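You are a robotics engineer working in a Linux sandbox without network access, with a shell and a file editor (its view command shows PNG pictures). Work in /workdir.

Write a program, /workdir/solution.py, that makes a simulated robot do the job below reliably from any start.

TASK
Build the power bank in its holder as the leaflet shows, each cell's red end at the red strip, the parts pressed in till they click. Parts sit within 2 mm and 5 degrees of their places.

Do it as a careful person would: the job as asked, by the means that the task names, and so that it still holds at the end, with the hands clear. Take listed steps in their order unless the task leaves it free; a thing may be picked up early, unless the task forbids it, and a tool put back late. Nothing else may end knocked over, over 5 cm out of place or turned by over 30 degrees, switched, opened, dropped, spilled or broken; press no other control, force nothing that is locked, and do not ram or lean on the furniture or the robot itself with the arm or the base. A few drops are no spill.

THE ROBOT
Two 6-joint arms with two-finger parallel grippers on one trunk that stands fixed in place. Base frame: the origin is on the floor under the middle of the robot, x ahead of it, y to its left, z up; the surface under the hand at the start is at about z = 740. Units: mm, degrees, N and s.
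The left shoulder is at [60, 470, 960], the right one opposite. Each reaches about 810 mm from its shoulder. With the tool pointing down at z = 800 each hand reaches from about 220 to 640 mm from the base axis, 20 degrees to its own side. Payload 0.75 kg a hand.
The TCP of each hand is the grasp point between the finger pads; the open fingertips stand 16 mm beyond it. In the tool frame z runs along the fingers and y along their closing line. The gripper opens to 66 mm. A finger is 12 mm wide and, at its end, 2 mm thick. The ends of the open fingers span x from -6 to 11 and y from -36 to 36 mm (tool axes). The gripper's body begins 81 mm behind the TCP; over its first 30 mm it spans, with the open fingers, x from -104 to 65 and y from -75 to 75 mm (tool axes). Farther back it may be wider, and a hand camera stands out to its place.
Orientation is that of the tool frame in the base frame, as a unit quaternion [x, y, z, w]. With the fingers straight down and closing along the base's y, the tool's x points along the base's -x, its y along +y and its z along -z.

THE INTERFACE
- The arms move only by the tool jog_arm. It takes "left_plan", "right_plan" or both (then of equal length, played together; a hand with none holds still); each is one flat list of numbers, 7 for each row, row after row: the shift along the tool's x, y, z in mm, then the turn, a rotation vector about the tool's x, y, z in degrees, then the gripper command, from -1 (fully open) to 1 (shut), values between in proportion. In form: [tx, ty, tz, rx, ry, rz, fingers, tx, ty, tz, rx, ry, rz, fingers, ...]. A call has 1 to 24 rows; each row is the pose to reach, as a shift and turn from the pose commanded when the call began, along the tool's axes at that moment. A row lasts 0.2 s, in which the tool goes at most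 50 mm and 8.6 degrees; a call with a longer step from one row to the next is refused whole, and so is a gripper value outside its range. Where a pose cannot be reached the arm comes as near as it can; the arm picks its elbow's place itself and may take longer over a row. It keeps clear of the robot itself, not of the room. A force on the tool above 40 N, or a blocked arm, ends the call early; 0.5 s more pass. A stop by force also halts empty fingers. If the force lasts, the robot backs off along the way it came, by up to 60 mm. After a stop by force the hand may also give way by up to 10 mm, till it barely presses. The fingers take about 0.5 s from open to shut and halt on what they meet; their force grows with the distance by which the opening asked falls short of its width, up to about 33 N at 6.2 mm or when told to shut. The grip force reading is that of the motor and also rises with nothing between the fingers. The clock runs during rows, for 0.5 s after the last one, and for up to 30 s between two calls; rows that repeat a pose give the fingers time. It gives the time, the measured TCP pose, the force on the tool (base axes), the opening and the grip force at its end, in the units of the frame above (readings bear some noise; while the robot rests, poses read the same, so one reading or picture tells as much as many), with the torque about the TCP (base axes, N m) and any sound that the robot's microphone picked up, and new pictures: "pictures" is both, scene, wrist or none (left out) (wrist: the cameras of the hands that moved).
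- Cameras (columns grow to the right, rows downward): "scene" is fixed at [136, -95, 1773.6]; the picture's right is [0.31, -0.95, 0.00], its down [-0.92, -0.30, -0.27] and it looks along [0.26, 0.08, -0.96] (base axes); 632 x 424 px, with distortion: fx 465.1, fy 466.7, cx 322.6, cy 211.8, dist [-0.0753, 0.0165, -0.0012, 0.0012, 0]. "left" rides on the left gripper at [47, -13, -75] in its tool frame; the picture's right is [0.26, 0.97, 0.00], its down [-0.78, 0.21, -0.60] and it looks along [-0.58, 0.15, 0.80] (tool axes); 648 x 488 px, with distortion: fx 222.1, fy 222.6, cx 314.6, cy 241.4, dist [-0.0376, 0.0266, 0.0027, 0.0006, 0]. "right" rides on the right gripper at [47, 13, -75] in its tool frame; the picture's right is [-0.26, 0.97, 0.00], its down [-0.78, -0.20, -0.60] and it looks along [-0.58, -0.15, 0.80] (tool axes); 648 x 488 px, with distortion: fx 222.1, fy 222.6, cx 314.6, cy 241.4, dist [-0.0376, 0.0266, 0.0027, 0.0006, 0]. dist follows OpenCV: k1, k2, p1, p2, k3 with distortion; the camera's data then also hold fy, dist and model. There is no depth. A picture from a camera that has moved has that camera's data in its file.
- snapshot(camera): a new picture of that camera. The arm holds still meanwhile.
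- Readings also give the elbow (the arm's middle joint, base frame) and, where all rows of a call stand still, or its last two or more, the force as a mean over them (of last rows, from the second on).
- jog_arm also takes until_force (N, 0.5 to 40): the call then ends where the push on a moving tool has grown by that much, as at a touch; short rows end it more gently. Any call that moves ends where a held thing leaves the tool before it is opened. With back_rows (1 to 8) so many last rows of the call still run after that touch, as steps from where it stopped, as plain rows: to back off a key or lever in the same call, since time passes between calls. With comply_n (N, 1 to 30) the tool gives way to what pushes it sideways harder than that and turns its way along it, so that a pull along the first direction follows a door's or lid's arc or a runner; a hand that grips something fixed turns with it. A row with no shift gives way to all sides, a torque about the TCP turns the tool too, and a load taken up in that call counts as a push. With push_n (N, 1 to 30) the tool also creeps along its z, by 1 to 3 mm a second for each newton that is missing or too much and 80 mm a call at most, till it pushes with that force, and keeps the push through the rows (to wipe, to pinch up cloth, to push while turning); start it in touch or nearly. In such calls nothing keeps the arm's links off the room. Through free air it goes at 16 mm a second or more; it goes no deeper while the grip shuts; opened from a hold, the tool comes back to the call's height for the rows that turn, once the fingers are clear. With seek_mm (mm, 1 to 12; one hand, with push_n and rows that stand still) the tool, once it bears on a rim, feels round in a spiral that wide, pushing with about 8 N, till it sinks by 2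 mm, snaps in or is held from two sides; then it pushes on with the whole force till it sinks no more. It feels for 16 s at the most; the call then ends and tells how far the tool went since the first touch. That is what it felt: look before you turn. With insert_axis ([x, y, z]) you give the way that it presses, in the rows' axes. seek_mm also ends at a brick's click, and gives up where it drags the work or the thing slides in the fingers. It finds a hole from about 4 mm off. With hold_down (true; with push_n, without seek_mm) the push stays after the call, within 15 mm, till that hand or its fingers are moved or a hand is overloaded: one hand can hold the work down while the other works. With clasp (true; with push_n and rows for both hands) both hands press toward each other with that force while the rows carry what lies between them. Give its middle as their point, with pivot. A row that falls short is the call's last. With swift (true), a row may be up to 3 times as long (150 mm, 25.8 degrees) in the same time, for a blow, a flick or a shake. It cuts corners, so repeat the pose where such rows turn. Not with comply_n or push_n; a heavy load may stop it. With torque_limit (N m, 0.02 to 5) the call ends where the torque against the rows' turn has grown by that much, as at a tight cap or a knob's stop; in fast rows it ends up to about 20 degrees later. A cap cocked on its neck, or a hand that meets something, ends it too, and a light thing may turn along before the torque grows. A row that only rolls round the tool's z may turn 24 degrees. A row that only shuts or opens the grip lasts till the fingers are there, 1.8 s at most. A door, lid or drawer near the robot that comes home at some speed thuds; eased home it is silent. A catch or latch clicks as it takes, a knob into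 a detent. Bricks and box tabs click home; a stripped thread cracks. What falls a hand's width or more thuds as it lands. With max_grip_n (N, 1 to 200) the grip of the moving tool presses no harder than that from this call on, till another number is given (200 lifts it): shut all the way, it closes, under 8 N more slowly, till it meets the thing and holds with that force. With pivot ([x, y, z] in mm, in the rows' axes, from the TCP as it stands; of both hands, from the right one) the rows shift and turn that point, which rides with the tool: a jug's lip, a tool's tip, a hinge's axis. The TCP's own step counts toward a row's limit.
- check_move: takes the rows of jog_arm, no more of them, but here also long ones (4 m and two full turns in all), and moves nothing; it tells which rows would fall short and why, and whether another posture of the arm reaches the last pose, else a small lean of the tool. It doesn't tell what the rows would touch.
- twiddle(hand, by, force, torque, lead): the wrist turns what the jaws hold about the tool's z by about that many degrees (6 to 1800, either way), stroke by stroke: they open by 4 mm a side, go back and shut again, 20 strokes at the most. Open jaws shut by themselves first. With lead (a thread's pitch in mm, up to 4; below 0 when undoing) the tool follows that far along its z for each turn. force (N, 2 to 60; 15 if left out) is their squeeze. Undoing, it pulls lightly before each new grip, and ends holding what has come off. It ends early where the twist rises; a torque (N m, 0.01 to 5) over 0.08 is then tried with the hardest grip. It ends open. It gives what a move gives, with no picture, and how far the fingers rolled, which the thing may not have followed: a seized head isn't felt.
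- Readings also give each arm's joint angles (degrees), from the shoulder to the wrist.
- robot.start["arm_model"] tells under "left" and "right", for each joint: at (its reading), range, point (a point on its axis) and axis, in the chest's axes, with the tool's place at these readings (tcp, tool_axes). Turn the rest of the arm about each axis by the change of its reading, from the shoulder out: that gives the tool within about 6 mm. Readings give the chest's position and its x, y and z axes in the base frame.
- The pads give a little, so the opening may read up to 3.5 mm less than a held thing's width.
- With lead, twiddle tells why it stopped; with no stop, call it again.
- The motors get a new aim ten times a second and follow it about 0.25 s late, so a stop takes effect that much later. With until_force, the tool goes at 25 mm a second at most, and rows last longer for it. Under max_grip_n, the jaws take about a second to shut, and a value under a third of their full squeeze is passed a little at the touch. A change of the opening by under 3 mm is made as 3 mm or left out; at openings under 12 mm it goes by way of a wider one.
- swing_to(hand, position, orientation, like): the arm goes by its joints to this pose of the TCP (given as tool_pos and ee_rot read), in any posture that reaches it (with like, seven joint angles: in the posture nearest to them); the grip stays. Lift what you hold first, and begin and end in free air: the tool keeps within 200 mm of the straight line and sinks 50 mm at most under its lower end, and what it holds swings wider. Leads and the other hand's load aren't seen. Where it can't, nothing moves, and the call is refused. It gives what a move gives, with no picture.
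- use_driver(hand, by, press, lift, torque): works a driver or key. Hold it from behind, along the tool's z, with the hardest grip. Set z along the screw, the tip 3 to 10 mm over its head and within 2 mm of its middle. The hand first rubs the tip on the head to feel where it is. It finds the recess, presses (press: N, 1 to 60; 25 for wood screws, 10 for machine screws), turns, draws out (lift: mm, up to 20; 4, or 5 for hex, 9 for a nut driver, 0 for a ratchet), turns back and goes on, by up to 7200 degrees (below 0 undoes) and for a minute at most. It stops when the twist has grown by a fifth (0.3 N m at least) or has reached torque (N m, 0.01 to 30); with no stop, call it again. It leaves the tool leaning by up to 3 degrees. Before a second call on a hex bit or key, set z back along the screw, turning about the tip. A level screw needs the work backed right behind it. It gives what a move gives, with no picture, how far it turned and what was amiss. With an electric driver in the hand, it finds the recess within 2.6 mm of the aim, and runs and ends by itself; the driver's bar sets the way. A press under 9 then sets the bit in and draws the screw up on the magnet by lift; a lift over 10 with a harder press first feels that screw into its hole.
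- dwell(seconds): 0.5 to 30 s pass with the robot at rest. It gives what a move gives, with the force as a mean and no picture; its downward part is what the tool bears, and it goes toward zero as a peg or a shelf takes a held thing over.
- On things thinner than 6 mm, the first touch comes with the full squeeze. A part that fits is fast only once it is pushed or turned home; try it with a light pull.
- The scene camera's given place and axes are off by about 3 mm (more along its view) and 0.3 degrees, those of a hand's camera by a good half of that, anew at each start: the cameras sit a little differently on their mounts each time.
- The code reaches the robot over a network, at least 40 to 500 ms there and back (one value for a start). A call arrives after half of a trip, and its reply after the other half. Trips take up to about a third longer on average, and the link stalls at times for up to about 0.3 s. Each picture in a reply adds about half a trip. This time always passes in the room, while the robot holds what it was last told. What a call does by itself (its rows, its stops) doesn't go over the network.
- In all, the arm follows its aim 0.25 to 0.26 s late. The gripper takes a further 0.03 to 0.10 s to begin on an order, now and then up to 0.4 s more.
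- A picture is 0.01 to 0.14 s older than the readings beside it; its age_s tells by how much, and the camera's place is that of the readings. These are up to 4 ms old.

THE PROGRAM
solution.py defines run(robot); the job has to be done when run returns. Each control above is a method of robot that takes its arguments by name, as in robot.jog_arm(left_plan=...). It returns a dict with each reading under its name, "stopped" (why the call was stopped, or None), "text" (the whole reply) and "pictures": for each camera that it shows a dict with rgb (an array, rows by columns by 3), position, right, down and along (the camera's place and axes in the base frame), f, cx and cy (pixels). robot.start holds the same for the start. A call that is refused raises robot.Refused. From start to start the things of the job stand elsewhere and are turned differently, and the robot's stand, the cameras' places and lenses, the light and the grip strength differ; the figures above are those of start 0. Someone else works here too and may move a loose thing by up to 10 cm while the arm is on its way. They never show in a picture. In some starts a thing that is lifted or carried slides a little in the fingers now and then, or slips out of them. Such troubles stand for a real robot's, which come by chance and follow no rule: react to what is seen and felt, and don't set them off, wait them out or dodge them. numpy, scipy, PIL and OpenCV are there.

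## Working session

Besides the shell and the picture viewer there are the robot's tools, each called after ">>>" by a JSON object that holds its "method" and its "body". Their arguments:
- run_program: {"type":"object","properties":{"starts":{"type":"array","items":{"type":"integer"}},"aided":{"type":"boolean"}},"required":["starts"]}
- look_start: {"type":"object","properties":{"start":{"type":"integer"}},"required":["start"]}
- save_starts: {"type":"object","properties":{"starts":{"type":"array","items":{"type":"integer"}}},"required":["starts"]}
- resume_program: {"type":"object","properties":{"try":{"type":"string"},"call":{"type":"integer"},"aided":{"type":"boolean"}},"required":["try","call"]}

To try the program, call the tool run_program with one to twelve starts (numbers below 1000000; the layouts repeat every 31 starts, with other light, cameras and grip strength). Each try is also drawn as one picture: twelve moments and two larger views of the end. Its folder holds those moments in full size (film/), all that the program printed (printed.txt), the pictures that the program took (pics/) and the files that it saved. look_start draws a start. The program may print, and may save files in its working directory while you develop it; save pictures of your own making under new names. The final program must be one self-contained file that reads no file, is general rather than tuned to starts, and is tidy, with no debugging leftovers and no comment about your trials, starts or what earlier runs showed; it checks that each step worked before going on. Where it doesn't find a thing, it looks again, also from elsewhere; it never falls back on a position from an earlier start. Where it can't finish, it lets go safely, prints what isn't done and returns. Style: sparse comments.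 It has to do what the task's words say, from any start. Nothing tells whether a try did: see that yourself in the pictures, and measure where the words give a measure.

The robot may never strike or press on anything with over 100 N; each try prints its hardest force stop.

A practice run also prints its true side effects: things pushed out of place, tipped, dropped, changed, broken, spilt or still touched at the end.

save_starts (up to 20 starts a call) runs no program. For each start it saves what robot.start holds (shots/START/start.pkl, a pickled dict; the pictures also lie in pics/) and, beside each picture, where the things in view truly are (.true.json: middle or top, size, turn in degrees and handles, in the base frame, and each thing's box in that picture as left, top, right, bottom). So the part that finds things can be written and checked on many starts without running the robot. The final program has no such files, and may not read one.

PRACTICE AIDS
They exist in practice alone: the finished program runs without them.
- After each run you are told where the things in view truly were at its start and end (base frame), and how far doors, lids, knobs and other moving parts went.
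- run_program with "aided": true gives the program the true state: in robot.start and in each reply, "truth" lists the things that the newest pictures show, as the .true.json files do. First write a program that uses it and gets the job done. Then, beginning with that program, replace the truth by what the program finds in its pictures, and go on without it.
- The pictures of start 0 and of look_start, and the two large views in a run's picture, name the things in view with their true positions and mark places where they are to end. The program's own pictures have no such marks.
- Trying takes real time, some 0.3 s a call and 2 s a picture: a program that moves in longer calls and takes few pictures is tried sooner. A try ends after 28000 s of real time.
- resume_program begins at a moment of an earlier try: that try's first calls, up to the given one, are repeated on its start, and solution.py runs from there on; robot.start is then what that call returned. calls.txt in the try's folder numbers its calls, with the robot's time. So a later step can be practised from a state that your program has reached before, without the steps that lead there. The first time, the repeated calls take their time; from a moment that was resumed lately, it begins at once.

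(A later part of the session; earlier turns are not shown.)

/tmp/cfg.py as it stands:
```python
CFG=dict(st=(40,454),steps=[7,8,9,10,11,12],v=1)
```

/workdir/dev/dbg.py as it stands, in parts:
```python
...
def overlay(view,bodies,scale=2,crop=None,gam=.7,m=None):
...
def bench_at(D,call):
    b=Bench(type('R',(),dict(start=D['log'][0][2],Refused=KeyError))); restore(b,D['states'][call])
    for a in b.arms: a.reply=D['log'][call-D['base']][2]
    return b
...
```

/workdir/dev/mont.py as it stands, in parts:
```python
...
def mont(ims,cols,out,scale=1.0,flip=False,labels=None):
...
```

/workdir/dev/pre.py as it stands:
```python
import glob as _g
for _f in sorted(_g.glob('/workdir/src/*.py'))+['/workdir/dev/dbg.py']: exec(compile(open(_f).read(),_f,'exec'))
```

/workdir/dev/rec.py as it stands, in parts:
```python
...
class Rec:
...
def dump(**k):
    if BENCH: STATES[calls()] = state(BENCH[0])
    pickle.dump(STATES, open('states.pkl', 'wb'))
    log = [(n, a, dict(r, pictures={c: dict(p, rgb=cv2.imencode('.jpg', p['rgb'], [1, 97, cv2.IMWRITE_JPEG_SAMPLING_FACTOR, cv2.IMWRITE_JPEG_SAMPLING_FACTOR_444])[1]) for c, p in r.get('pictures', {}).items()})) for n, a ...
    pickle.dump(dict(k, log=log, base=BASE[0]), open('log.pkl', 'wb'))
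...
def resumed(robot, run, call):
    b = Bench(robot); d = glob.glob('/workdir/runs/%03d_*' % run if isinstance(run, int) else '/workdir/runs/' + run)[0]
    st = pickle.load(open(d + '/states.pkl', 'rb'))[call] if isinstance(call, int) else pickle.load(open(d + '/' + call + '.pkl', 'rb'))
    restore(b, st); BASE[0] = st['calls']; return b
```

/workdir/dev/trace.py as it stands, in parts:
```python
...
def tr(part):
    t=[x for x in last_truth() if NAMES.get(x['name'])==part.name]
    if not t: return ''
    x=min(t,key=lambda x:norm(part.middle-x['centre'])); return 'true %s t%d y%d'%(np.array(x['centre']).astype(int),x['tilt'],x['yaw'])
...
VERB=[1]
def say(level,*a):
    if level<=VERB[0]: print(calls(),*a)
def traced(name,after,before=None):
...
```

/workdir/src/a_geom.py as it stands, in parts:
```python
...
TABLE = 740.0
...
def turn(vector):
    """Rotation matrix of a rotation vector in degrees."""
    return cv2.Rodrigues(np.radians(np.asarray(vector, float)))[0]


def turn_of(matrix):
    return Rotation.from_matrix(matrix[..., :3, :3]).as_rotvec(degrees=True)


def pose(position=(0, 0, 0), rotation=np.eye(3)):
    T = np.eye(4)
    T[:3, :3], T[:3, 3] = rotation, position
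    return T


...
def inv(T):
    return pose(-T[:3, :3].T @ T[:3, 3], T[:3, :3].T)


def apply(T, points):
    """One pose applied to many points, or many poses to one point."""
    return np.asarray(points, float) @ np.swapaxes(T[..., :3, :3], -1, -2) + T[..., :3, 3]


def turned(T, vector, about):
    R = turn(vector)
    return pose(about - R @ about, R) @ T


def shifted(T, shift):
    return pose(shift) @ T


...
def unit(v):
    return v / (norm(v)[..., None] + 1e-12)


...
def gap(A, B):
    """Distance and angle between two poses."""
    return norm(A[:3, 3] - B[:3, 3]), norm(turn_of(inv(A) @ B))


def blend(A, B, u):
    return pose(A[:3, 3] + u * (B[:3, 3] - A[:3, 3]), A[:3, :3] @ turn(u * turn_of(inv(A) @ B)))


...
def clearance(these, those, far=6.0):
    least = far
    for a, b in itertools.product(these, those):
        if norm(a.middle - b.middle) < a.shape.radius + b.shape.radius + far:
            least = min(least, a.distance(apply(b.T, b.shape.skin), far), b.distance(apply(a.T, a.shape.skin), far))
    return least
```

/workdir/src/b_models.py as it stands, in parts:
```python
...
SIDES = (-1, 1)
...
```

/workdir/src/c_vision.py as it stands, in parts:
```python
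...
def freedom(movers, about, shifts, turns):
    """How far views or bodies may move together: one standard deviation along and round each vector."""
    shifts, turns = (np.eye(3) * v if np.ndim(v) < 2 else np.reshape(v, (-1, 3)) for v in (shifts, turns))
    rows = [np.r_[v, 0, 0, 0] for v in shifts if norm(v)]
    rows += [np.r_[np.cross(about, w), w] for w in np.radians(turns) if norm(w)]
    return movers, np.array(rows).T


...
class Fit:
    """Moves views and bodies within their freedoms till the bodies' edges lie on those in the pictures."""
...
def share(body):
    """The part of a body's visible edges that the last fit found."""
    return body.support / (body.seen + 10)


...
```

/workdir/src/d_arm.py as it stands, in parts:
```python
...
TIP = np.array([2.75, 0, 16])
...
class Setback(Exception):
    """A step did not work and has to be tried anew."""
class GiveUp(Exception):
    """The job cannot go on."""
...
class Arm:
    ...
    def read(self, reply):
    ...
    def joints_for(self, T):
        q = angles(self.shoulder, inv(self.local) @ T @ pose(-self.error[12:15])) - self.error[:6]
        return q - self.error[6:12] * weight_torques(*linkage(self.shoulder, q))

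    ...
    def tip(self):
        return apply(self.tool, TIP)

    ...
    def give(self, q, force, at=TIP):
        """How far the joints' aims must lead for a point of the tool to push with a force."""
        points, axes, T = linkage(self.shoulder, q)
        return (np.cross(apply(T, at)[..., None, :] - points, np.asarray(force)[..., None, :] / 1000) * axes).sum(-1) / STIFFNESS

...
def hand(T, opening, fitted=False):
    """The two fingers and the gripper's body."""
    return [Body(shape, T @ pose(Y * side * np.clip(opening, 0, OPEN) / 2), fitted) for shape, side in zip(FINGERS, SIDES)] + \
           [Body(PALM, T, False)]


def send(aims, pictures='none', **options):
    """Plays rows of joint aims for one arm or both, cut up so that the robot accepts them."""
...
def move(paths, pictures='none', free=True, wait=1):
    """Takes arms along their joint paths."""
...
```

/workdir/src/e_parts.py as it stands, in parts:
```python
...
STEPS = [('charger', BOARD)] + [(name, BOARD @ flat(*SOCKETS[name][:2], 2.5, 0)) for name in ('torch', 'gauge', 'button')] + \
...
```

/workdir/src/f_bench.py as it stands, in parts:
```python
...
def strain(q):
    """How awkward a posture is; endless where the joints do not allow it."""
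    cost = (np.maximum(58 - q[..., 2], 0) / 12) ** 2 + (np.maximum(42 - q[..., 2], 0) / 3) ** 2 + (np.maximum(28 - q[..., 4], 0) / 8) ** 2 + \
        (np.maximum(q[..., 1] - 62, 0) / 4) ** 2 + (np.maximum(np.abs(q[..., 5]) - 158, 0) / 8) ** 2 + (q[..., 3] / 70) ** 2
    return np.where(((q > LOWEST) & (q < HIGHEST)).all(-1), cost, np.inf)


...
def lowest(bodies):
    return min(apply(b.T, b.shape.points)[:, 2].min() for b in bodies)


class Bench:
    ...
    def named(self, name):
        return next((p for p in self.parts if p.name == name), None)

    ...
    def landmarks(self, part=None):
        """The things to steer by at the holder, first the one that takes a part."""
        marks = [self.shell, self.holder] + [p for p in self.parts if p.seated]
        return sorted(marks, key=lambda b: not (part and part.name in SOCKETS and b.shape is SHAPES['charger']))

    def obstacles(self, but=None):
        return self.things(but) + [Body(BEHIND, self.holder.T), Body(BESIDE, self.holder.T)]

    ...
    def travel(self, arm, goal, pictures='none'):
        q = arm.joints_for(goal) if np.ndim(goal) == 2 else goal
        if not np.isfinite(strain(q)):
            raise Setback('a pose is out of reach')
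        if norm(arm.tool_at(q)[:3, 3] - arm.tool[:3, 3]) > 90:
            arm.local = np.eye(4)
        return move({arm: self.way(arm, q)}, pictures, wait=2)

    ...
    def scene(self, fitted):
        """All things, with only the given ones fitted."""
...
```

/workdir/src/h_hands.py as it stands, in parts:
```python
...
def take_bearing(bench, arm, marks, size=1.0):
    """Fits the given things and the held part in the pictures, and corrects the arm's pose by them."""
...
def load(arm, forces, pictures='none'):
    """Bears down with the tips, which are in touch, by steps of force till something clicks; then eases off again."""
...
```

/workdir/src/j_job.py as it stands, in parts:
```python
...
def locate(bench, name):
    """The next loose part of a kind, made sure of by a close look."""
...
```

```bash
cd /workdir; cat > src/i_lid.py <<'EOF'


# ---------------------------------------------------------------- the lid, which is too wide for one hand

CLASP = 3.5


def clasp_for(bench, arm, lid, places):
    """The tool's pose in the lid's frame and its opening, with both tips on the arm's own end of the lid."""
    options, around = [], bench.obstacles(lid)
    for tilt, lean, flip in itertools.product(range(16, 52, 4), range(-24, 25, 4), SIDES):
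        z = turn(-Y * lean) @ turn(-X * tilt * arm.sign) @ -Z
        y = unit(np.cross(z, Y)) * flip * arm.sign
        R, opening = np.c_[np.cross(y, z), y, z], min(44, 4 / (abs(y[2]) + 1e-3))
        edge = min((-2.2, 0, 16), (7.7, 0, 16), key=lambda p: arm.sign * (R @ p)[1])
        T = pose((0, 92 * arm.sign, 7) - R @ edge, R)
        cost = strain(arm.joints_for(places @ T)).max() + (lean / 10) ** 2 + ((tilt - 30) / 15) ** 2 + 8 * (R[2, 0] < 0)
        options.append((cost, T, opening))
    for cost, T, opening in sorted(options, key=lambda option: option[0]):
        if np.isfinite(cost) and all(clearance(hand(P @ T, opening)[2:], around) > 5 and clearance(hand(P @ T, opening)[:2], around) > 1 and
                                     lowest(hand(P @ T, opening)) > TABLE + 10 for P in places):
            return T, opening
    raise GiveUp('the lid cannot be reached')


def carry(bench, holds, poses, step=8, pictures='none', free=True):
    """Takes both hands through poses of the lid."""
    paths = {}
    for arm, hold in holds.items():
        tools = [arm.tool] + [T @ hold for T in poses]
        paths[arm] = tools
    counts = [int(max(max(np.divide(gap(*tools[k:k + 2]), (step, 3))) for tools in paths.values())) + 2 for k in range(len(poses))]
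    move({arm: arm.joints_for(np.array([blend(A, B, u) for A, B, n in zip(tools, tools[1:], counts) for u in np.arange(1, n + 1) / n]))
          for arm, tools in paths.items()}, pictures, free, 2)


def find_lid(bench, lid, holds, marks, size):
    """Fits the lid between the hands, corrects their poses by the marks, and gives their poses in its frame."""
    views = [bench.view(arm) for arm in bench.arms]
    cameras, bodies = [view.T for view in views], bench.scene(marks + [lid])
    ends = [[apply(holds[arm], TIP), arm.tip] for arm in bench.arms]
    A, B = (arm.tool @ inv(holds[arm]) for arm in bench.arms)
    lid.T = blend(A, B, 0.5)
    axis = unit(ends[0][1] - ends[1][1])
    own = lid.T[:3, :3] @ unit(ends[0][0] - ends[1][0])
    lid.T = turned(lid.T, np.degrees(np.cross(own, axis)), lid.middle)
    freedoms = [freedom([view], arm.tip, 0.7, 0.25) for view, arm in zip(views, bench.arms)] + \
               [freedom([lid], lid.middle, size, lid.T[:3, :3].T * [[size / 2], [2 * size], [size / 2]])]
    Fit([(view, bodies) for view in views], freedoms + [freedom(views + [lid], lid.middle, size, size / 3)] * bool(marks), (20, 8, 3) if size > 1 else (9, 5, 3))
    if share(lid) < 0.4:
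        raise Setback('the lid is not between the hands')
    for arm, view, camera in zip(bench.arms, views, cameras):
        arm.local = view.T @ inv(camera) @ arm.local
    return {arm: inv(lid.T) @ arm.tool for arm in bench.arms}


def bear(bench, force):
    """Changes the force with which the hands press on the lid's ends."""
    axis, aims = unit(bench.arms[1].tip - bench.arms[0].tip), {}
    for arm in bench.arms:
        push = axis * arm.sign * force
        aims[arm] = arm.aim + np.outer(np.r_[np.linspace(0, 1, 8)[1:], 1], arm.give(arm.q, push - arm.push))
        arm.push = push
    send(aims, 'wrist' if force else 'none')


def lay_lid(bench, lid, place):
    places = np.array([lid.T, shifted(lid.T, Z * 35), shifted(place, Z * 30), place])
    holds, marks = {}, bench.landmarks()

    def backed(distance):
        return {arm: shifted(hold, Y * arm.sign * distance) for arm, hold in holds.items()}
    for arm in bench.arms:
        holds[arm], arm.grip = clasp_for(bench, arm, lid, places)
        bench.travel(arm, shifted(lid.T @ backed(10)[arm], Z * 30), 'wrist')
        if not take_bearing(bench, arm, [lid], 4):
            raise Setback('the lid is not where it was')
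    carry(bench, backed(6), [lid.T], pictures='wrist')
    for arm in bench.arms:
        take_bearing(bench, arm, [lid])
    for distance in (3, 2.5, 0):
        carry(bench, backed(distance), [lid.T], 2, free=distance > 0)
    bear(bench, CLASP)
    holds = find_lid(bench, lid, holds, [], 2)
    carry(bench, holds, [shifted(lid.T, Z * 20), places[1]], 5, 'wrist')
    holds = find_lid(bench, lid, holds, [], 2)
    carry(bench, holds, [places[2]], 10, 'wrist')
    for height in (16, 7, 5, 5):
        holds = find_lid(bench, lid, holds, marks, 2 if height > 10 else 1)
        carry(bench, holds, [shifted(place, Z * height)], 3, 'wrist')
    holds = find_lid(bench, lid, holds, marks, 1)
    carry(bench, holds, [shifted(place, -Z * 2)], 2, 'wrist', False)
    holds = find_lid(bench, lid, holds, marks, 1)
    bear(bench, 0)
    carry(bench, backed(12), [lid.T, shifted(lid.T, Z * 25)], 4, 'wrist', False)
EOF
cat >> dev/trace.py <<'EOF'
def _fl(r,c,b,lid,h,m,s):
    P=b.shell.T@STEPS[-1][1]; E=inv(P)@lid.T
    say(1,' lid',E[:3,3].round(1),turn_of(E).round(1),'sh %.2f %.2f'%(share(lid),sum(x.support for x in m)/(1+sum(x.seen for x in m))),*[apply(v,TIP).round(1) for v in r.values()],tr(lid))
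traced('find_lid',_fl)
traced('clasp_for',lambda r,c,b,a,l,p:say(1,' clasp',a.side,r[0][:3,2].round(2),r[0][:3,0].round(2),'%.0f'%r[1],strain(a.joints_for(p@r[0])).round(1)))
EOF
cat > dev/r3.py <<'EOF'
def run(robot):
    robot=Rec(robot); VERB[0]=CFG.get('v',2)
    try:
        b=resumed(robot,*CFG['st']); lid=locate(b,'lid'); lay_lid(b,lid,b.shell.T@STEPS[-1][1])
    finally: dump()
EOF
python - <<'EOF'
exec(open('/workdir/dev/pre.py').read())
b=bench_at(load(41),675); lid=b.named('lid'); place=b.shell.T@STEPS[-1][1]
for A in b.arms:
    t=time.time(); places=np.array([lid.T, shifted(lid.T, Z * 35), shifted(place, Z * 30), place]); T,o=clasp_for(b,A,lid,places); print(T[:3].round(2),o,A.joints_for(places@T),time.time()-t)
EOF
./mk r3 "st=(41,675),v=2"
```

```text
[[ -0.    -1.     0.     0.  ]
 [ -0.88   0.    -0.47 106.31]
 [  0.47  -0.    -0.88  17.51]] 44 [[ -42.41   37.58   96.83  -36.05   29.41 -108.99]
 [ -42.45   33.16   96.67  -31.48   33.13 -114.29]
 [ -33.19   55.53   52.34  -25.39   60.12 -110.45]
 [ -33.17   58.39   52.68  -26.32   57.29 -108.69]] 0.09462714195251465
[[   0.      1.      0.      0.  ]
 [   0.88   -0.      0.47 -106.31]
 [   0.47    0.     -0.88   17.51]] 44 [[ 32.2   40.6   90.17  37.58  45.93  86.03]
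 [ 32.2   36.42  89.97  35.03  49.44  89.69]
 [ 26.1   48.11  66.77  30.06  57.89 100.03]
 [ 26.1   51.16  67.07  31.3   55.02  97.89]] 0.10095548629760742
```

>>> {"method": "resume_program", "body": {"try": "041_start7", "call": 675, "aided": true}}

```text
start 7: the program crashed; ended at 1516 s after 12 calls; force stops 0; side effects: pb lid is still touched; picture: runs/042_start7/film.png
truly, at the start (base frame, mm): red contact strip middle [639.0, 203.0, 754.0], turned -91.0 degrees; white contact strip middle [593.0, 204.0, 754.0], turned -91.0 degrees; protection board middle [524.0, -246.0, 754.0], turned -108.0 degrees; round cell middle [322.0, 182.0, 749.0], turned -146.0 degrees; round cell middle [416.0, 207.0, 755.0], turned 89.0 degrees; round cell middle [416.0, 124.0, 755.0], turned 104.0 degrees; round cell middle [515.0, 259.0, 755.0], turned -91.0 degrees; round cell middle [514.0, 205.0, 755.0], turned -91.0 degrees; round cell middle [530.0, 100.0, 752.0], turned 130.0 degrees; charger board middle [473.0, -317.0, 759.0], turned -111.0 degrees; charge gauge middle [505.0, -202.0, 751.0], turned 168.0 degrees; power button middle [387.0, -320.0, 750.0], turned -144.0 degrees; torch module middle [332.0, 20.0, 745.0], turned -50.0 degrees; upper shell middle [420.0, -23.0, 767.0], turned -81.0 degrees; parts board middle [445.0, -258.0, 747.0], turned -108.0 degrees; lower shell middle [535.0, -35.0, 762.0], turned -90.0 degrees
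truly, at the end (base frame, mm): red contact strip middle [569.0, -14.0, 767.0], turned -90.0 degrees; white contact strip middle [501.0, -15.0, 767.0], turned -90.0 degrees; protection board middle [535.0, -84.0, 767.0], turned 0.0 degrees; round cell middle [535.0, 41.0, 767.0], turned -89.0 degrees; round cell middle [535.0, -4.0, 767.0], turned -90.0 degrees; round cell middle [535.0, -48.0, 767.0], turned -90.0 degrees; round cell middle [535.0, 18.0, 767.0], turned -90.0 degrees; round cell middle [535.0, -26.0, 767.0], turned -90.0 degrees; round cell middle [535.0, -70.0, 768.0], turned 90.0 degrees; charger board middle [536.0, -107.0, 762.0], turned -90.0 degrees; charge gauge middle [535.0, -99.0, 769.0], turned -90.0 degrees; power button middle [511.0, -100.0, 768.0], turned 62.0 degrees; torch module middle [562.0, -111.0, 767.0], turned 90.0 degrees; upper shell middle [429.0, -22.0, 795.0], turned -81.0 degrees; parts board middle [420.0, -23.0, 756.0], turned -79.0 degrees; lower shell middle [535.0, -35.0, 762.0], turned -90.0 degrees
676  look [ 0.05 -0.07 -1.  ] 150
676 EXAMINE lid True [425.9 -25.5 763.5] z[-0.01 -0.02  1.  ] h9 true [420 -23 767] t0 y-81
676  clasp left [ 0.   -0.47 -0.88] [-0.   -0.88  0.47] 44 [0.2 0.2 0.4 0.4]
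679  bearing True [-3.4 -1.1  0.9] sh 0.83 
679  clasp right [ 0.    0.47 -0.88] [0.   0.88 0.47] 44 [0.3 0.3 0.2 0.2]
681  bearing True [ 0.2 -1.7 -2.7] sh 0.89 
682  bearing True [ 0.1 -0.1 -0.2] sh 0.81 
682  bearing True [-0.2  0.2 -0.3] sh 0.84 
686  lid [-114.8   11.    -8.9] [ 0.8 -0.5  9.3] sh 0.82 0.00 [ 3.7 97.6  3.9] [  2.  -97.4   4.8] true [420 -24 767] t0 y-81
687 SETBACK in find_lid the lid is not between the hands
Traceback (most recent call last):
  File "solution.py", line 1942, in run
    b=resumed(robot,*CFG['st']); lid=locate(b,'lid'); lay_lid(b,lid,b.shell.T@STEPS[-1][1])
                                                      ~~~~~~~^^^^^^^^^^^^^^^^^^^^^^^^^^^^^^
  File "solution.py", line 1761, in lay_lid
    holds = find_lid(bench, lid, holds, [], 2)
  File "solution.py", line 1881, in g
    try: r=f(*a,**k)
           ~^^^^^^^^
  File "solution.py", line 1726, in find_lid
    raise Setback('the lid is not between the hands')
<run_path>.Setback: the lid is not between the hands
```

```bash
cd /workdir; python - <<'EOF'
exec(open('/workdir/dev/pre.py').read())
D=load(42); ims=[]; lab=[]
for c in range(681,688):
    b=bench_at(D,c); n,k,r=D['log'][c-D['base']]
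    print(c,*[(A.tip.round(1),r.get(A.side+'_wrist_force'),(A.q-A.aim).round(1)) for A in b.arms],r['stopped'])
    if c in (686,687):
        for A in b.arms:
            v=b.view(A); ims.append(overlay(v,b.scene([b.named('lid')])+v.fingers,1)[::-1,::-1]); lab.append(c)
mont(ims,2,'/tmp/v.png',labels=lab)
EOF
```

```text
681 (array([405.6,  77.5, 795.3]), [-2.1, 0.5, 2.3], array([-0.3,  0.4,  0.3, -0.5, -0.2,  1. ])) (array([ 444. , -133.4,  785.5]), [-9.0, -6.1, 2.0], array([-0.3,  0.6,  0.7, -0.3,  0.2, -0.4])) None
682 (array([408.7,  75.1, 762.9]), [-7.8, 4.7, 3.5], array([-0.4,  0.5,  0.7,  0.3,  0.1, -0.4])) (array([ 442.3, -126.3,  760.8]), [-8.7, -6.0, 3.8], array([-0.3,  0.4,  1. , -0.1,  0. , -0.4])) None
683 (array([409.5,  73.7, 762.7]), [-6.7, 7.5, 3.1], array([ 0.4,  0.4,  1. , -0.6, -0.2,  1. ])) (array([ 442.5, -124.8,  760.3]), [-8.3, -5.7, 3.2], array([-0.4,  0.4,  1. , -0. , -0.1, -0.5])) None
684 (array([410.8,  73.4, 763.3]), [-6.2, 7.5, 2.8], array([ 0.4,  0.4,  0.8, -0.2,  0.2,  0.6])) (array([ 443., -122.,  761.]), [-5.1, -3.9, 3.7], array([-0.4,  0.5,  0.7,  0.1,  0.3, -0.4])) None
685 (array([411.5,  71.5, 762.2]), [-7.2, 8.1, 2.7], array([0.4, 0.6, 0.6, 0.2, 0.5, 0.3])) (array([ 443.5, -121.4,  760.4]), [-1.7, -2.6, 2.8], array([-0.5,  0.5,  0.8, -0.2, -0.1, -0.2])) None
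686 (array([413.8,  71.1, 761.8]), [-3.1, 8.7, 2.6], array([1.7, 0.8, 0.9, 0.3, 0.3, 0.4])) (array([ 444.5, -121.5,  760. ]), [-0.2, -8.2, 0.9], array([-2.5,  0.6,  1. , -0.6, -0.3, -0.3])) None
687 (array([414. ,  71.1, 795.7]), [4.9, 0.8, -6.0], array([1.1, 2.1, 0.9, 0.1, 0.2, 0.7])) (array([ 442.1, -121.4,  792.5]), [3.3, -6.0, -6.8], array([-2.2,  2.1,  1.2, -0.5, -0.2, -0.5])) None
```

View /tmp/v.png

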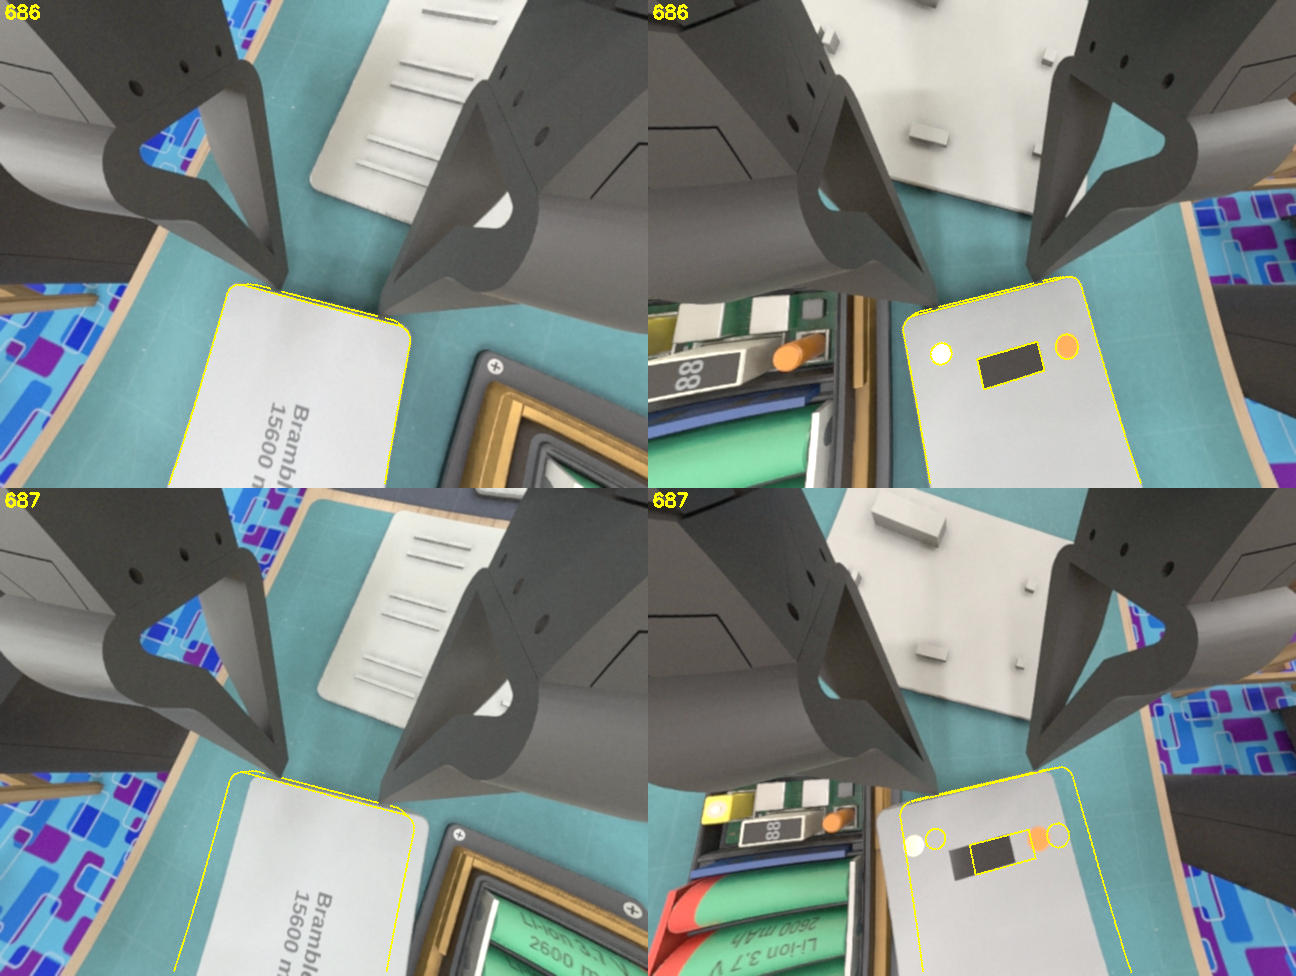

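```bash
cd /workdir; cat > dev/r4.py <<'EOF'
def run(robot):
    robot=Rec(robot); VERB[0]=1
    try:
        b=resumed(robot,42,686); lid=b.named('lid'); holds={A:inv(lid.T)@A.tool for A in b.arms}; T0=lid.T
        if CFG['F']!=3.5: bear(b,CFG['F'])
        for z in (2,5,9,14,20,28,35,35):
            carry(b,holds,[shifted(T0,Z*z)],5,'wrist')
            print(z,*[(A.tip.round(1),(A.q-A.aim).round(1)) for A in b.arms],tr(lid))
    finally: dump()
EOF
./mk r4 "F=3.5"
```

```text
(no output)
```

>>> {"method": "resume_program", "body": {"try": "042_start7", "call": 686, "aided": true}}

```text
start 7: the program ran to its end; ended at 1528 s after 8 calls; force stops 0; side effects: pb lid is still touched; picture: runs/043_start7/film.png
truly, at the start (base frame, mm): red contact strip middle [639.0, 203.0, 754.0], turned -91.0 degrees; white contact strip middle [593.0, 204.0, 754.0], turned -91.0 degrees; protection board middle [524.0, -246.0, 754.0], turned -108.0 degrees; round cell middle [322.0, 182.0, 749.0], turned -146.0 degrees; round cell middle [416.0, 207.0, 755.0], turned 89.0 degrees; round cell middle [416.0, 124.0, 755.0], turned 104.0 degrees; round cell middle [515.0, 259.0, 755.0], turned -91.0 degrees; round cell middle [514.0, 205.0, 755.0], turned -91.0 degrees; round cell middle [530.0, 100.0, 752.0], turned 130.0 degrees; charger board middle [473.0, -317.0, 759.0], turned -111.0 degrees; charge gauge middle [505.0, -202.0, 751.0], turned 168.0 degrees; power button middle [387.0, -320.0, 750.0], turned -144.0 degrees; torch module middle [332.0, 20.0, 745.0], turned -50.0 degrees; upper shell middle [420.0, -23.0, 767.0], turned -81.0 degrees; parts board middle [445.0, -258.0, 747.0], turned -108.0 degrees; lower shell middle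 [535.0, -35.0, 762.0], turned -90.0 degrees
truly, at the end (base frame, mm): red contact strip middle [569.0, -14.0, 767.0], turned -90.0 degrees; white contact strip middle [501.0, -15.0, 767.0], turned -90.0 degrees; protection board middle [535.0, -84.0, 767.0], turned 0.0 degrees; round cell middle [535.0, 41.0, 767.0], turned -89.0 degrees; round cell middle [535.0, -4.0, 767.0], turned -90.0 degrees; round cell middle [535.0, -48.0, 767.0], turned -90.0 degrees; round cell middle [535.0, 18.0, 767.0], turned -90.0 degrees; round cell middle [535.0, -26.0, 767.0], turned -90.0 degrees; round cell middle [535.0, -70.0, 768.0], turned 90.0 degrees; charger board middle [536.0, -107.0, 762.0], turned -90.0 degrees; charge gauge middle [535.0, -99.0, 769.0], turned -90.0 degrees; power button middle [511.0, -100.0, 768.0], turned 62.0 degrees; torch module middle [562.0, -111.0, 767.0], turned 90.0 degrees; upper shell middle [425.0, -22.0, 780.0], turned -82.0 degrees; parts board middle [420.0, -23.0, 756.0], turned -79.0 degrees; lower shell middle [535.0, -35.0, 762.0], turned -90.0 degrees
2 (array([414.1,  70.8, 761.9]), array([ 1.1,  2.2,  0.8, -0.2,  0.1,  0.9])) (array([ 443.2, -121.9,  760.2]), array([-2. ,  2. ,  0.7, -0.6, -0.1, -0.4])) true [420 -24 767] t0 y-81
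5 (array([414.1,  71.8, 765.6]), array([0.9, 2.1, 0.8, 0.3, 0.1, 0.3])) (array([ 442.7, -121.3,  763.6]), array([-1.6,  2. ,  0.9, -0.8, -0.1, -0.4])) true [420 -23 767] t0 y-81
9 (array([413.3,  71.7, 768.6]), array([ 1. ,  2.3,  1. ,  0.5,  0.2, -0.1])) (array([ 442.3, -120.7,  767.2]), array([-1.6,  2.1,  1. , -0.9, -0. , -0.5])) true [429 -22 769] t0 y-81
14 (array([413.2,  71.1, 774.3]), array([0.9, 2.3, 0.6, 0.3, 0.3, 0.2])) (array([ 443.1, -121. ,  773. ]), array([-1.6,  2.1,  0.8, -1. , -0.1, -0.3])) true [430 -22 774] t1 y-81
20 (array([413.4,  71.1, 781.3]), array([0.9, 2.3, 0.7, 0.5, 0.4, 0.3])) (array([ 442.5, -120.7,  779.1]), array([-1.5,  2.1,  0.8, -1.3,  0.2, -0.1])) true [429 -22 772] t18 y-82
28 (array([413.4,  71.8, 788.6]), array([1. , 2.3, 0.9, 0.4, 0.4, 0.7])) (array([ 441.9, -120.2,  787.5]), array([-1.5,  2.1,  0.4, -0.9,  0.2, -0.3])) true [426 -22 775] t27 y-82
35 (array([414. ,  71. , 796.9]), array([1.4, 2.2, 1.2, 0.2, 0.2, 0.9])) (array([ 441.2, -120.9,  793.5]), array([-1.5,  2.1,  1. , -1. ,  0.3, -0.7])) true [425 -23 780] t32 y-83
35 (array([414.4,  71.6, 797. ]), array([1.3, 0.9, 1.1, 0.8, 0.2, 0.6])) (array([ 443.3, -120.2,  795. ]), array([-1.6,  2. ,  0.8, -1.3,  0.5, -0.4])) true [425 -22 780] t34 y-82
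```

```bash
cd /workdir && ls && wc -l src/*.py dev/*.py && cat mk e && cat src/a_geom.py src/b_models.py
```

```text
dev
e
mk
pics
runs
shots
solution.py
src
start0
v
   182 src/a_geom.py
    98 src/b_models.py
   318 src/c_vision.py
   207 src/d_arm.py
   186 src/e_parts.py
   277 src/f_bench.py
   141 src/g_plan.py
   266 src/h_hands.py
    95 src/i_lid.py
    59 src/j_job.py
    60 dev/base0.py
     3 dev/build.py
    20 dev/cam0.py
    91 dev/dbg.py
    31 dev/e1.py
    29 dev/e2.py
    21 dev/e3.py
    16 dev/e4.py
    34 dev/e5.py
    13 dev/e6.py
    17 dev/e7.py
     8 dev/ed.py
    62 dev/models_p.py
    12 dev/mont.py
    13 dev/orth.py
     2 dev/pre.py
     9 dev/r1.py
    10 dev/r2.py
     5 dev/r3.py
     9 dev/r4.py
    32 dev/rec.py
    76 dev/trace.py
    26 dev/x.py
  2428 total
#!/bin/bash
# mk runner "cfg dict"
cd /workdir; echo "CFG=dict($2)" > /tmp/cfg.py; python dev/build.py dev/rec.py dev/trace.py /tmp/cfg.py dev/$1.py; python -c "import solution"
#!/bin/bash
(cat /workdir/dev/ed.py; cat) | python -
"""Builds the power bank in its holder with two soft arms, guided by the hand cameras."""
import functools
import itertools

import cv2
import numpy as np
from scipy.spatial import ConvexHull
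from scipy.spatial.transform import Rotation

TABLE = 740.0
X, Y, Z = np.eye(3)


# ---------------------------------------------------------------- poses

def turn(vector):
    """Rotation matrix of a rotation vector in degrees."""
    return cv2.Rodrigues(np.radians(np.asarray(vector, float)))[0]


def turn_of(matrix):
    return Rotation.from_matrix(matrix[..., :3, :3]).as_rotvec(degrees=True)


def pose(position=(0, 0, 0), rotation=np.eye(3)):
    T = np.eye(4)
    T[:3, :3], T[:3, 3] = rotation, position
    return T


def flat(x, y, z, yaw):
    return pose((x, y, z), turn(Z * yaw))


def inv(T):
    return pose(-T[:3, :3].T @ T[:3, 3], T[:3, :3].T)


def apply(T, points):
    """One pose applied to many points, or many poses to one point."""
    return np.asarray(points, float) @ np.swapaxes(T[..., :3, :3], -1, -2) + T[..., :3, 3]


def turned(T, vector, about):
    R = turn(vector)
    return pose(about - R @ about, R) @ T


def shifted(T, shift):
    return pose(shift) @ T


def screw(twist):
    """Rigid motion of a twist (shift at the origin, turn in radians)."""
    v, w = twist[:3], twist[3:]
    a = np.linalg.norm(w) + 1e-9
    wv = np.cross(w, v)
    shift = v + wv * 2 * (np.sin(a / 2) / a) ** 2 + np.cross(w, wv) * ((a - np.sin(a)) / a ** 3 if a > 1e-3 else 1 / 6)
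    return pose(shift, cv2.Rodrigues(w)[0])


def norm(v):
    return np.linalg.norm(v, axis=-1)


def unit(v):
    return v / (norm(v)[..., None] + 1e-12)


def heading(v):
    return np.degrees(np.arctan2(v[1], v[0]))


def wrap(angle):
    return (angle + 180) % 360 - 180


def angle_between(a, b):
    return np.degrees(np.arccos(np.clip(unit(a) @ unit(b), -1, 1)))


def gap(A, B):
    """Distance and angle between two poses."""
    return norm(A[:3, 3] - B[:3, 3]), norm(turn_of(inv(A) @ B))


def blend(A, B, u):
    return pose(A[:3, 3] + u * (B[:3, 3] - A[:3, 3]), A[:3, :3] @ turn(u * turn_of(inv(A) @ B)))


# ---------------------------------------------------------------- shapes

class Solid:
    """A convex piece of a thing. Quiet pieces hide what is behind them but give no edges."""

    def __init__(self, points, colour, quiet=False):
        self.points, self.colour, self.quiet = np.asarray(points, float), colour, quiet
        self.hull = hull = ConvexHull(self.points)
        same = np.abs(hull.equations[:, None] - hull.equations).max(2) < 1e-5
        first, face = np.unique(same.argmax(1), return_inverse=True)
        self.normals, self.offsets = hull.equations[first, :3], hull.equations[first, 3]
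        self.edges = [(*np.delete(hull.simplices[i], k), face[i], face[j])
                      for i, row in enumerate(hull.neighbors) for k, j in enumerate(row) if i < j and face[i] != face[j]]


def prism(outline, z0, z1, colour, frame=np.eye(4), quiet=False):
    return Solid(apply(frame, [(x, y, z) for z in (z0, z1) for x, y in outline]), colour, quiet)


def box(x0, x1, y0, y1, z0, z1, colour, quiet=False):
    return prism([(x0, y0), (x1, y0), (x1, y1), (x0, y1)], z0, z1, colour, quiet=quiet)


def circle(x, y, radius, n=20):
    a = np.arange(n) * 2 * np.pi / n
    return np.c_[x + radius * np.cos(a), y + radius * np.sin(a)]


def rounded(half_x, half_y, radius):
    a = np.radians((np.arange(4)[:, None] * 90 + np.linspace(0, 90, 5)).ravel())
    sx, sy = np.repeat([1, -1, -1, 1], 5), np.repeat([1, 1, -1, -1], 5)
    return np.c_[sx * (half_x - radius) + radius * np.cos(a), sy * (half_y - radius) + radius * np.sin(a)]


def rim(x, y, half_x, half_y, wall, z0, z1, colour):
    """Four walls round an opening."""
    a, b = half_x + wall, half_y + wall
    return [box(x + s * half_x, x + s * a, y - b, y + b, z0, z1, colour) for s in (-1, 1)] + \
           [box(x - half_x, x + half_x, y + s * half_y, y + s * b, z0, z1, colour) for s in (-1, 1)]


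class Shape:
    def __init__(self, solids, grain=5):
        self.solids = solids
        self.planes = np.vstack([np.c_[s.normals, s.offsets] for s in solids])
        self.first_plane = np.cumsum([0] + [len(s.offsets) for s in solids])[:-1]
        self.skin = np.unique(np.vstack([np.linspace(s.points[a], s.points[b], int(norm(s.points[a] - s.points[b]) / grain) + 2)
                                         for s in solids for a, b, _, _ in s.edges]).round(1), axis=0)
        self.points = np.vstack([s.points for s in solids])
        self.first = np.cumsum([0] + [len(s.points) for s in solids])[:-1]
        self.low, self.high = self.points.min(0), self.points.max(0)
        self.middle, self.radius = (self.low + self.high) / 2, norm(self.high - self.low) / 2
        rows = []
        for k, s in enumerate(solids):
            for a, b, f, g in [] if s.quiet else s.edges:
                n = int(norm(s.points[a] - s.points[b]) / 8) + 1
                rows += [(k, self.first[k] + a, self.first[k] + b, i / n, (i + 1) / n, *s.normals[f], *s.normals[g])
                         for i in range(n)]
        rows = np.array(rows).reshape(-1, 11)
        self.owner, self.ends = rows[:, 0].astype(int), rows[:, 1:3].astype(int)
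        self.span, self.n1, self.n2 = rows[:, 3:5], rows[:, 5:8], rows[:, 8:]
        a, b = self.points[self.ends[:, 0]], self.points[self.ends[:, 1]]
        self.a, self.b = a + (b - a) * self.span[:, :1], a + (b - a) * self.span[:, 1:]
        self.sharp = (self.n1 * self.n2).sum(1) < 0.85

    def distances(self, points):
        """How far each point is from the shape, below zero inside."""
        return np.maximum.reduceat(points @ self.planes[:, :3].T + self.planes[:, 3], self.first_plane, axis=1).min(1)


class Body:
    """A shape at a pose. Only fitted bodies give edges to a fit."""

    def __init__(self, shape, T, fitted=True):
        self.shape, self.T, self.fitted = shape, T, fitted
        self.support = self.seen = 0

    @property
    def middle(self):
        return apply(self.T, self.shape.middle)

    def distance(self, points, far):
        s, p = self.shape, apply(inv(self.T), points)
        return s.distances(p[((p > s.low - far) & (p < s.high + far)).all(1)]).min(initial=far)


def clearance(these, those, far=6.0):
    least = far
    for a, b in itertools.product(these, those):
        if norm(a.middle - b.middle) < a.shape.radius + b.shape.radius + far:
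            least = min(least, a.distance(apply(b.T, b.shape.skin), far), b.distance(apply(a.T, a.shape.skin), far))
    return least


# ---------------------------------------------------------------- the things of the job

MAT, PALE, BLACK, AMBER, INK = (78, 130, 133), (180, 179, 172), (66, 65, 65), (165, 120, 60), (35, 36, 36)
GREEN, CREAM, STEEL, BLUE, RED = (70, 115, 78), (215, 208, 185), (178, 178, 179), (60, 78, 145), (210, 82, 72)
MINT, YELLOW, ORANGE, WHITE = (82, 172, 120), (215, 200, 70), (215, 130, 65), (230, 229, 222)
MIRROR, CHIP, GOLD = (110, 140, 140), (80, 78, 80), (190, 160, 100)
SIDEWAYS = pose(rotation=turn(Y * 90))
SIDES = (-1, 1)
FLOOR = 18.0
BAYS = 75.7 - 22 * np.arange(6)
SLOT, POCKET = -49.05, -70.6
SOCKETS = {'torch': (26.0, -3.83, 5.3, 6.3), 'gauge': (0.0, 7.6, 13.3, 5.75), 'button': (-24.85, 7.09, 4.8, 4.8)}


def holder_shape():
    """The origin is on the table, and the charger's pocket lies toward -y."""
    s = [prism(rounded(49.5, 109.4, 5.6), 0, 4.9, BLACK), box(-43.5, 43.5, -96.1, 96.1, 4.9, 15.5, AMBER)]
    for a in SIDES:
        s.append(box(-40, 40, a * 92.8, a * 96.1, 15.5, 20.8, AMBER))
        for b in SIDES:
            s += [prism(circle(a * 42.8, b * 103.35, 3.2, 12), 4.9, 5, WHITE), box(a * 40, a * 43.5, b * 46, b * 96.1, 15.5, 20.8, AMBER)]
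    return Shape(s)


def shell_shape():
    outline = rounded(38.8, 91.7, 4.5)
    s = [prism(outline, 15.5, FLOOR, BLACK), box(-30.3, 30.3, SLOT - 1.8, SLOT + 1.8, FLOOR, FLOOR + 0.1, INK)]
    for a in SIDES:
        s += [prism([p for p in outline if a * p[0] > 35.6] + [(a * 35.56, b * 91.3) for b in SIDES], FLOOR, 25.2, BLACK),
              prism([(b * x, a * y) for b in SIDES for x, y in ((35.56, 88.5), (35.56, 91.3), (34.3, 91.7))], FLOOR, 25.2, BLACK),
              box(a * 35.56, a * 36.5, -86.4, 86.4, 25.2, 27.6, BLACK), box(-33.7, 33.7, a * 88.5, a * 89.2, 25.2, 27.6, BLACK),
              box(-35.56, 35.56, SLOT + a * 1.8, SLOT + a * 4.4, FLOOR, 26.2, BLACK),
              box(a * 30.3, a * 35.56, SLOT - 1.8, SLOT + 1.8, FLOOR, 26.2, BLACK),
              box(a * 33.2, a * 34.7, POCKET - 16.8, POCKET + 16.4, FLOOR, 19.9, BLACK)]
        s += [box(a * 15, a * 33.2, POCKET - 0.2 + b * 15.15, POCKET - 0.2 + b * 16.6, FLOOR, 19.9, BLACK) for b in SIDES]
    for y in BAYS:
        s += [box(20.35, 27.35, y - 1, y + 1, FLOOR, FLOOR + 0.05, RED), box(22.85, 24.85, y - 3.5, y + 3.5, FLOOR, FLOOR + 0.06, RED),
              box(-24.75, -23, y - 3.55, y + 3.55, FLOOR, FLOOR + 0.05, PALE), box(-32.6, 32.6, y + 9.5, y + 12.5, FLOOR, 26.2, BLACK)]
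    return Shape(s)


def charger_shape():
    s = [box(-32.85, 32.85, -14.8, 14.8, 0, 2.5, GREEN), box(-28.65, -21.25, -11.55, -4.15, 2.5, 5.5, CHIP)]
    s += [box(a * 4.72, a * 17.07, -14.2, -0.68, 2.5, 7.7, STEEL) for a in SIDES]
    return Shape(s + [wall for socket in SOCKETS.values() for wall in rim(*socket, 1.22, 2.5, 4.2, CREAM)])


def guard_shape():
    return Shape([box(-30, 30, -1.4, 1.4, 0, 17, BLUE)] +
                 [box(x - 2.55, x + 2.55, -1.5, 1.5, 10.6, 15.5, CHIP) for x in (-18, -9, 9, 18)] +
                 [box(x - 1.1, x + 1.1, -1.5, 1.5, 1.6, 5.6, GOLD) for x in range(-12, 13, 6)])


def strip_shape(colour):
    return Shape([box(-65, 65, -1, 1, 0, 17, colour)] +
                 [prism(circle(x, 9, 4.5, 12), -1.2, 1.2, STEEL, pose(rotation=turn(X * 90))) for x in range(-55, 56, 22)])


def cell_shape():
    return Shape([prism(circle(0, 0, radius, n), a, b, colour, SIDEWAYS) for radius, n, a, b, colour in (
        (9, 24, -32.4, 24.6, MINT), (9, 24, 24.6, 32, RED), (7.4, 16, -32.5, -32.4, MIRROR), (7, 16, 32, 32.1, PALE))])


def lid_shape():
    return Shape([prism(rounded(39, 92, 5.3), 0, 13, STEEL), prism(circle(-25.1, -63.9, 5, 16), 13, 13.1, ORANGE),
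                  prism(circle(26.3, -75, 4.1, 16), 13, 13.1, WHITE), box(-13, 13, -69.3, -57.5, 13, 13.1, INK)])


def tray_shape(half_x, blocks):
    """A tray with its rails and stands, each given by its middle, half size and top."""
    return Shape([prism(rounded(half_x - 0.3, 84.7, 7), 0, 6, PALE)] +
                 [box(x - a, x + a, y - b, y + b, 6, top, PALE, True) for x, y, a, b, top in blocks])


def finger_shape(side):
    """One finger in the tool's frame when the gripper is shut."""
    def section(z, x0, x1, y0, y1):
        return [(x, side * y, z) for x in (x0, x1) for y in (y0, y1)]
    middle, knee = section(-38, -21.75, 18.5, 5.45, 25.55), section(-58, -27, 27, 7.6, 37.6)
    return Shape([Solid(section(16, -2.2, 7.7, 0, 1.9) + middle, INK),
                  Solid(middle + section(-49, -27, 27, 6.8, 36.8) + knee, INK, True),
                  Solid(section(-58, -19, 19, 7.6, 40) + section(-85, -19, 19, 9, 40), INK, True)], 2.5)


SHAPES = {'holder': holder_shape(), 'shell': shell_shape(), 'charger': charger_shape(), 'guard': guard_shape(), 'cell': cell_shape(), 'lid': lid_shape(),
          'long tray': tray_shape(150, [(x, y + s * 8, 23, 1.3, 9) for x in (-104, -6) for y in (-54, 0, 54) for s in SIDES] +
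                                  [(x + s * 3.2, y, 2, 5, 12) for x in (72, 118) for y in (-44, 44) for s in SIDES]),
          'short tray': tray_shape(100, [(73.5 + s * 3.8, y, 2, 5, 12) for y in (16, 55.5) for s in SIDES] +
                                   [(0, 54, 10.5, 4.3, 11), (-60, -25, 4, 4.8, 11), (-66, 45, 3, 3, 11), (46, -48, 24, 10, 15)]),
          'red strip': strip_shape(RED), 'white strip': strip_shape(WHITE),
          'gauge': Shape([box(-13, 13, -5.4, 5.4, 0, 16, WHITE), box(-12.2, 12.2, -4.9, 4.9, 16, 16.1, INK)]),
          'torch': Shape([box(-5, 5, -5.95, 5.95, 0, 13.75, YELLOW), prism(circle(0, 0, 4, 16), 13.75, 14, MIRROR)]),
          'button': Shape([Solid([(*c, z) for r, z in ((4, 0), (4.5, 0.5), (4.5, 16.5), (4, 17)) for c in circle(0, 0, r)], ORANGE)])}
FINGERS = [finger_shape(side) for side in SIDES]
PALM = Shape([box(-40, 40, -75, 75, -150, -81, INK, True), box(-104, 0, -28, 28, -140, -81, INK, True),
              box(30, 65, -32, 32, -110, -68, INK, True), box(-40, 40, -45, 45, -235, -150, INK, True)], 12)
```

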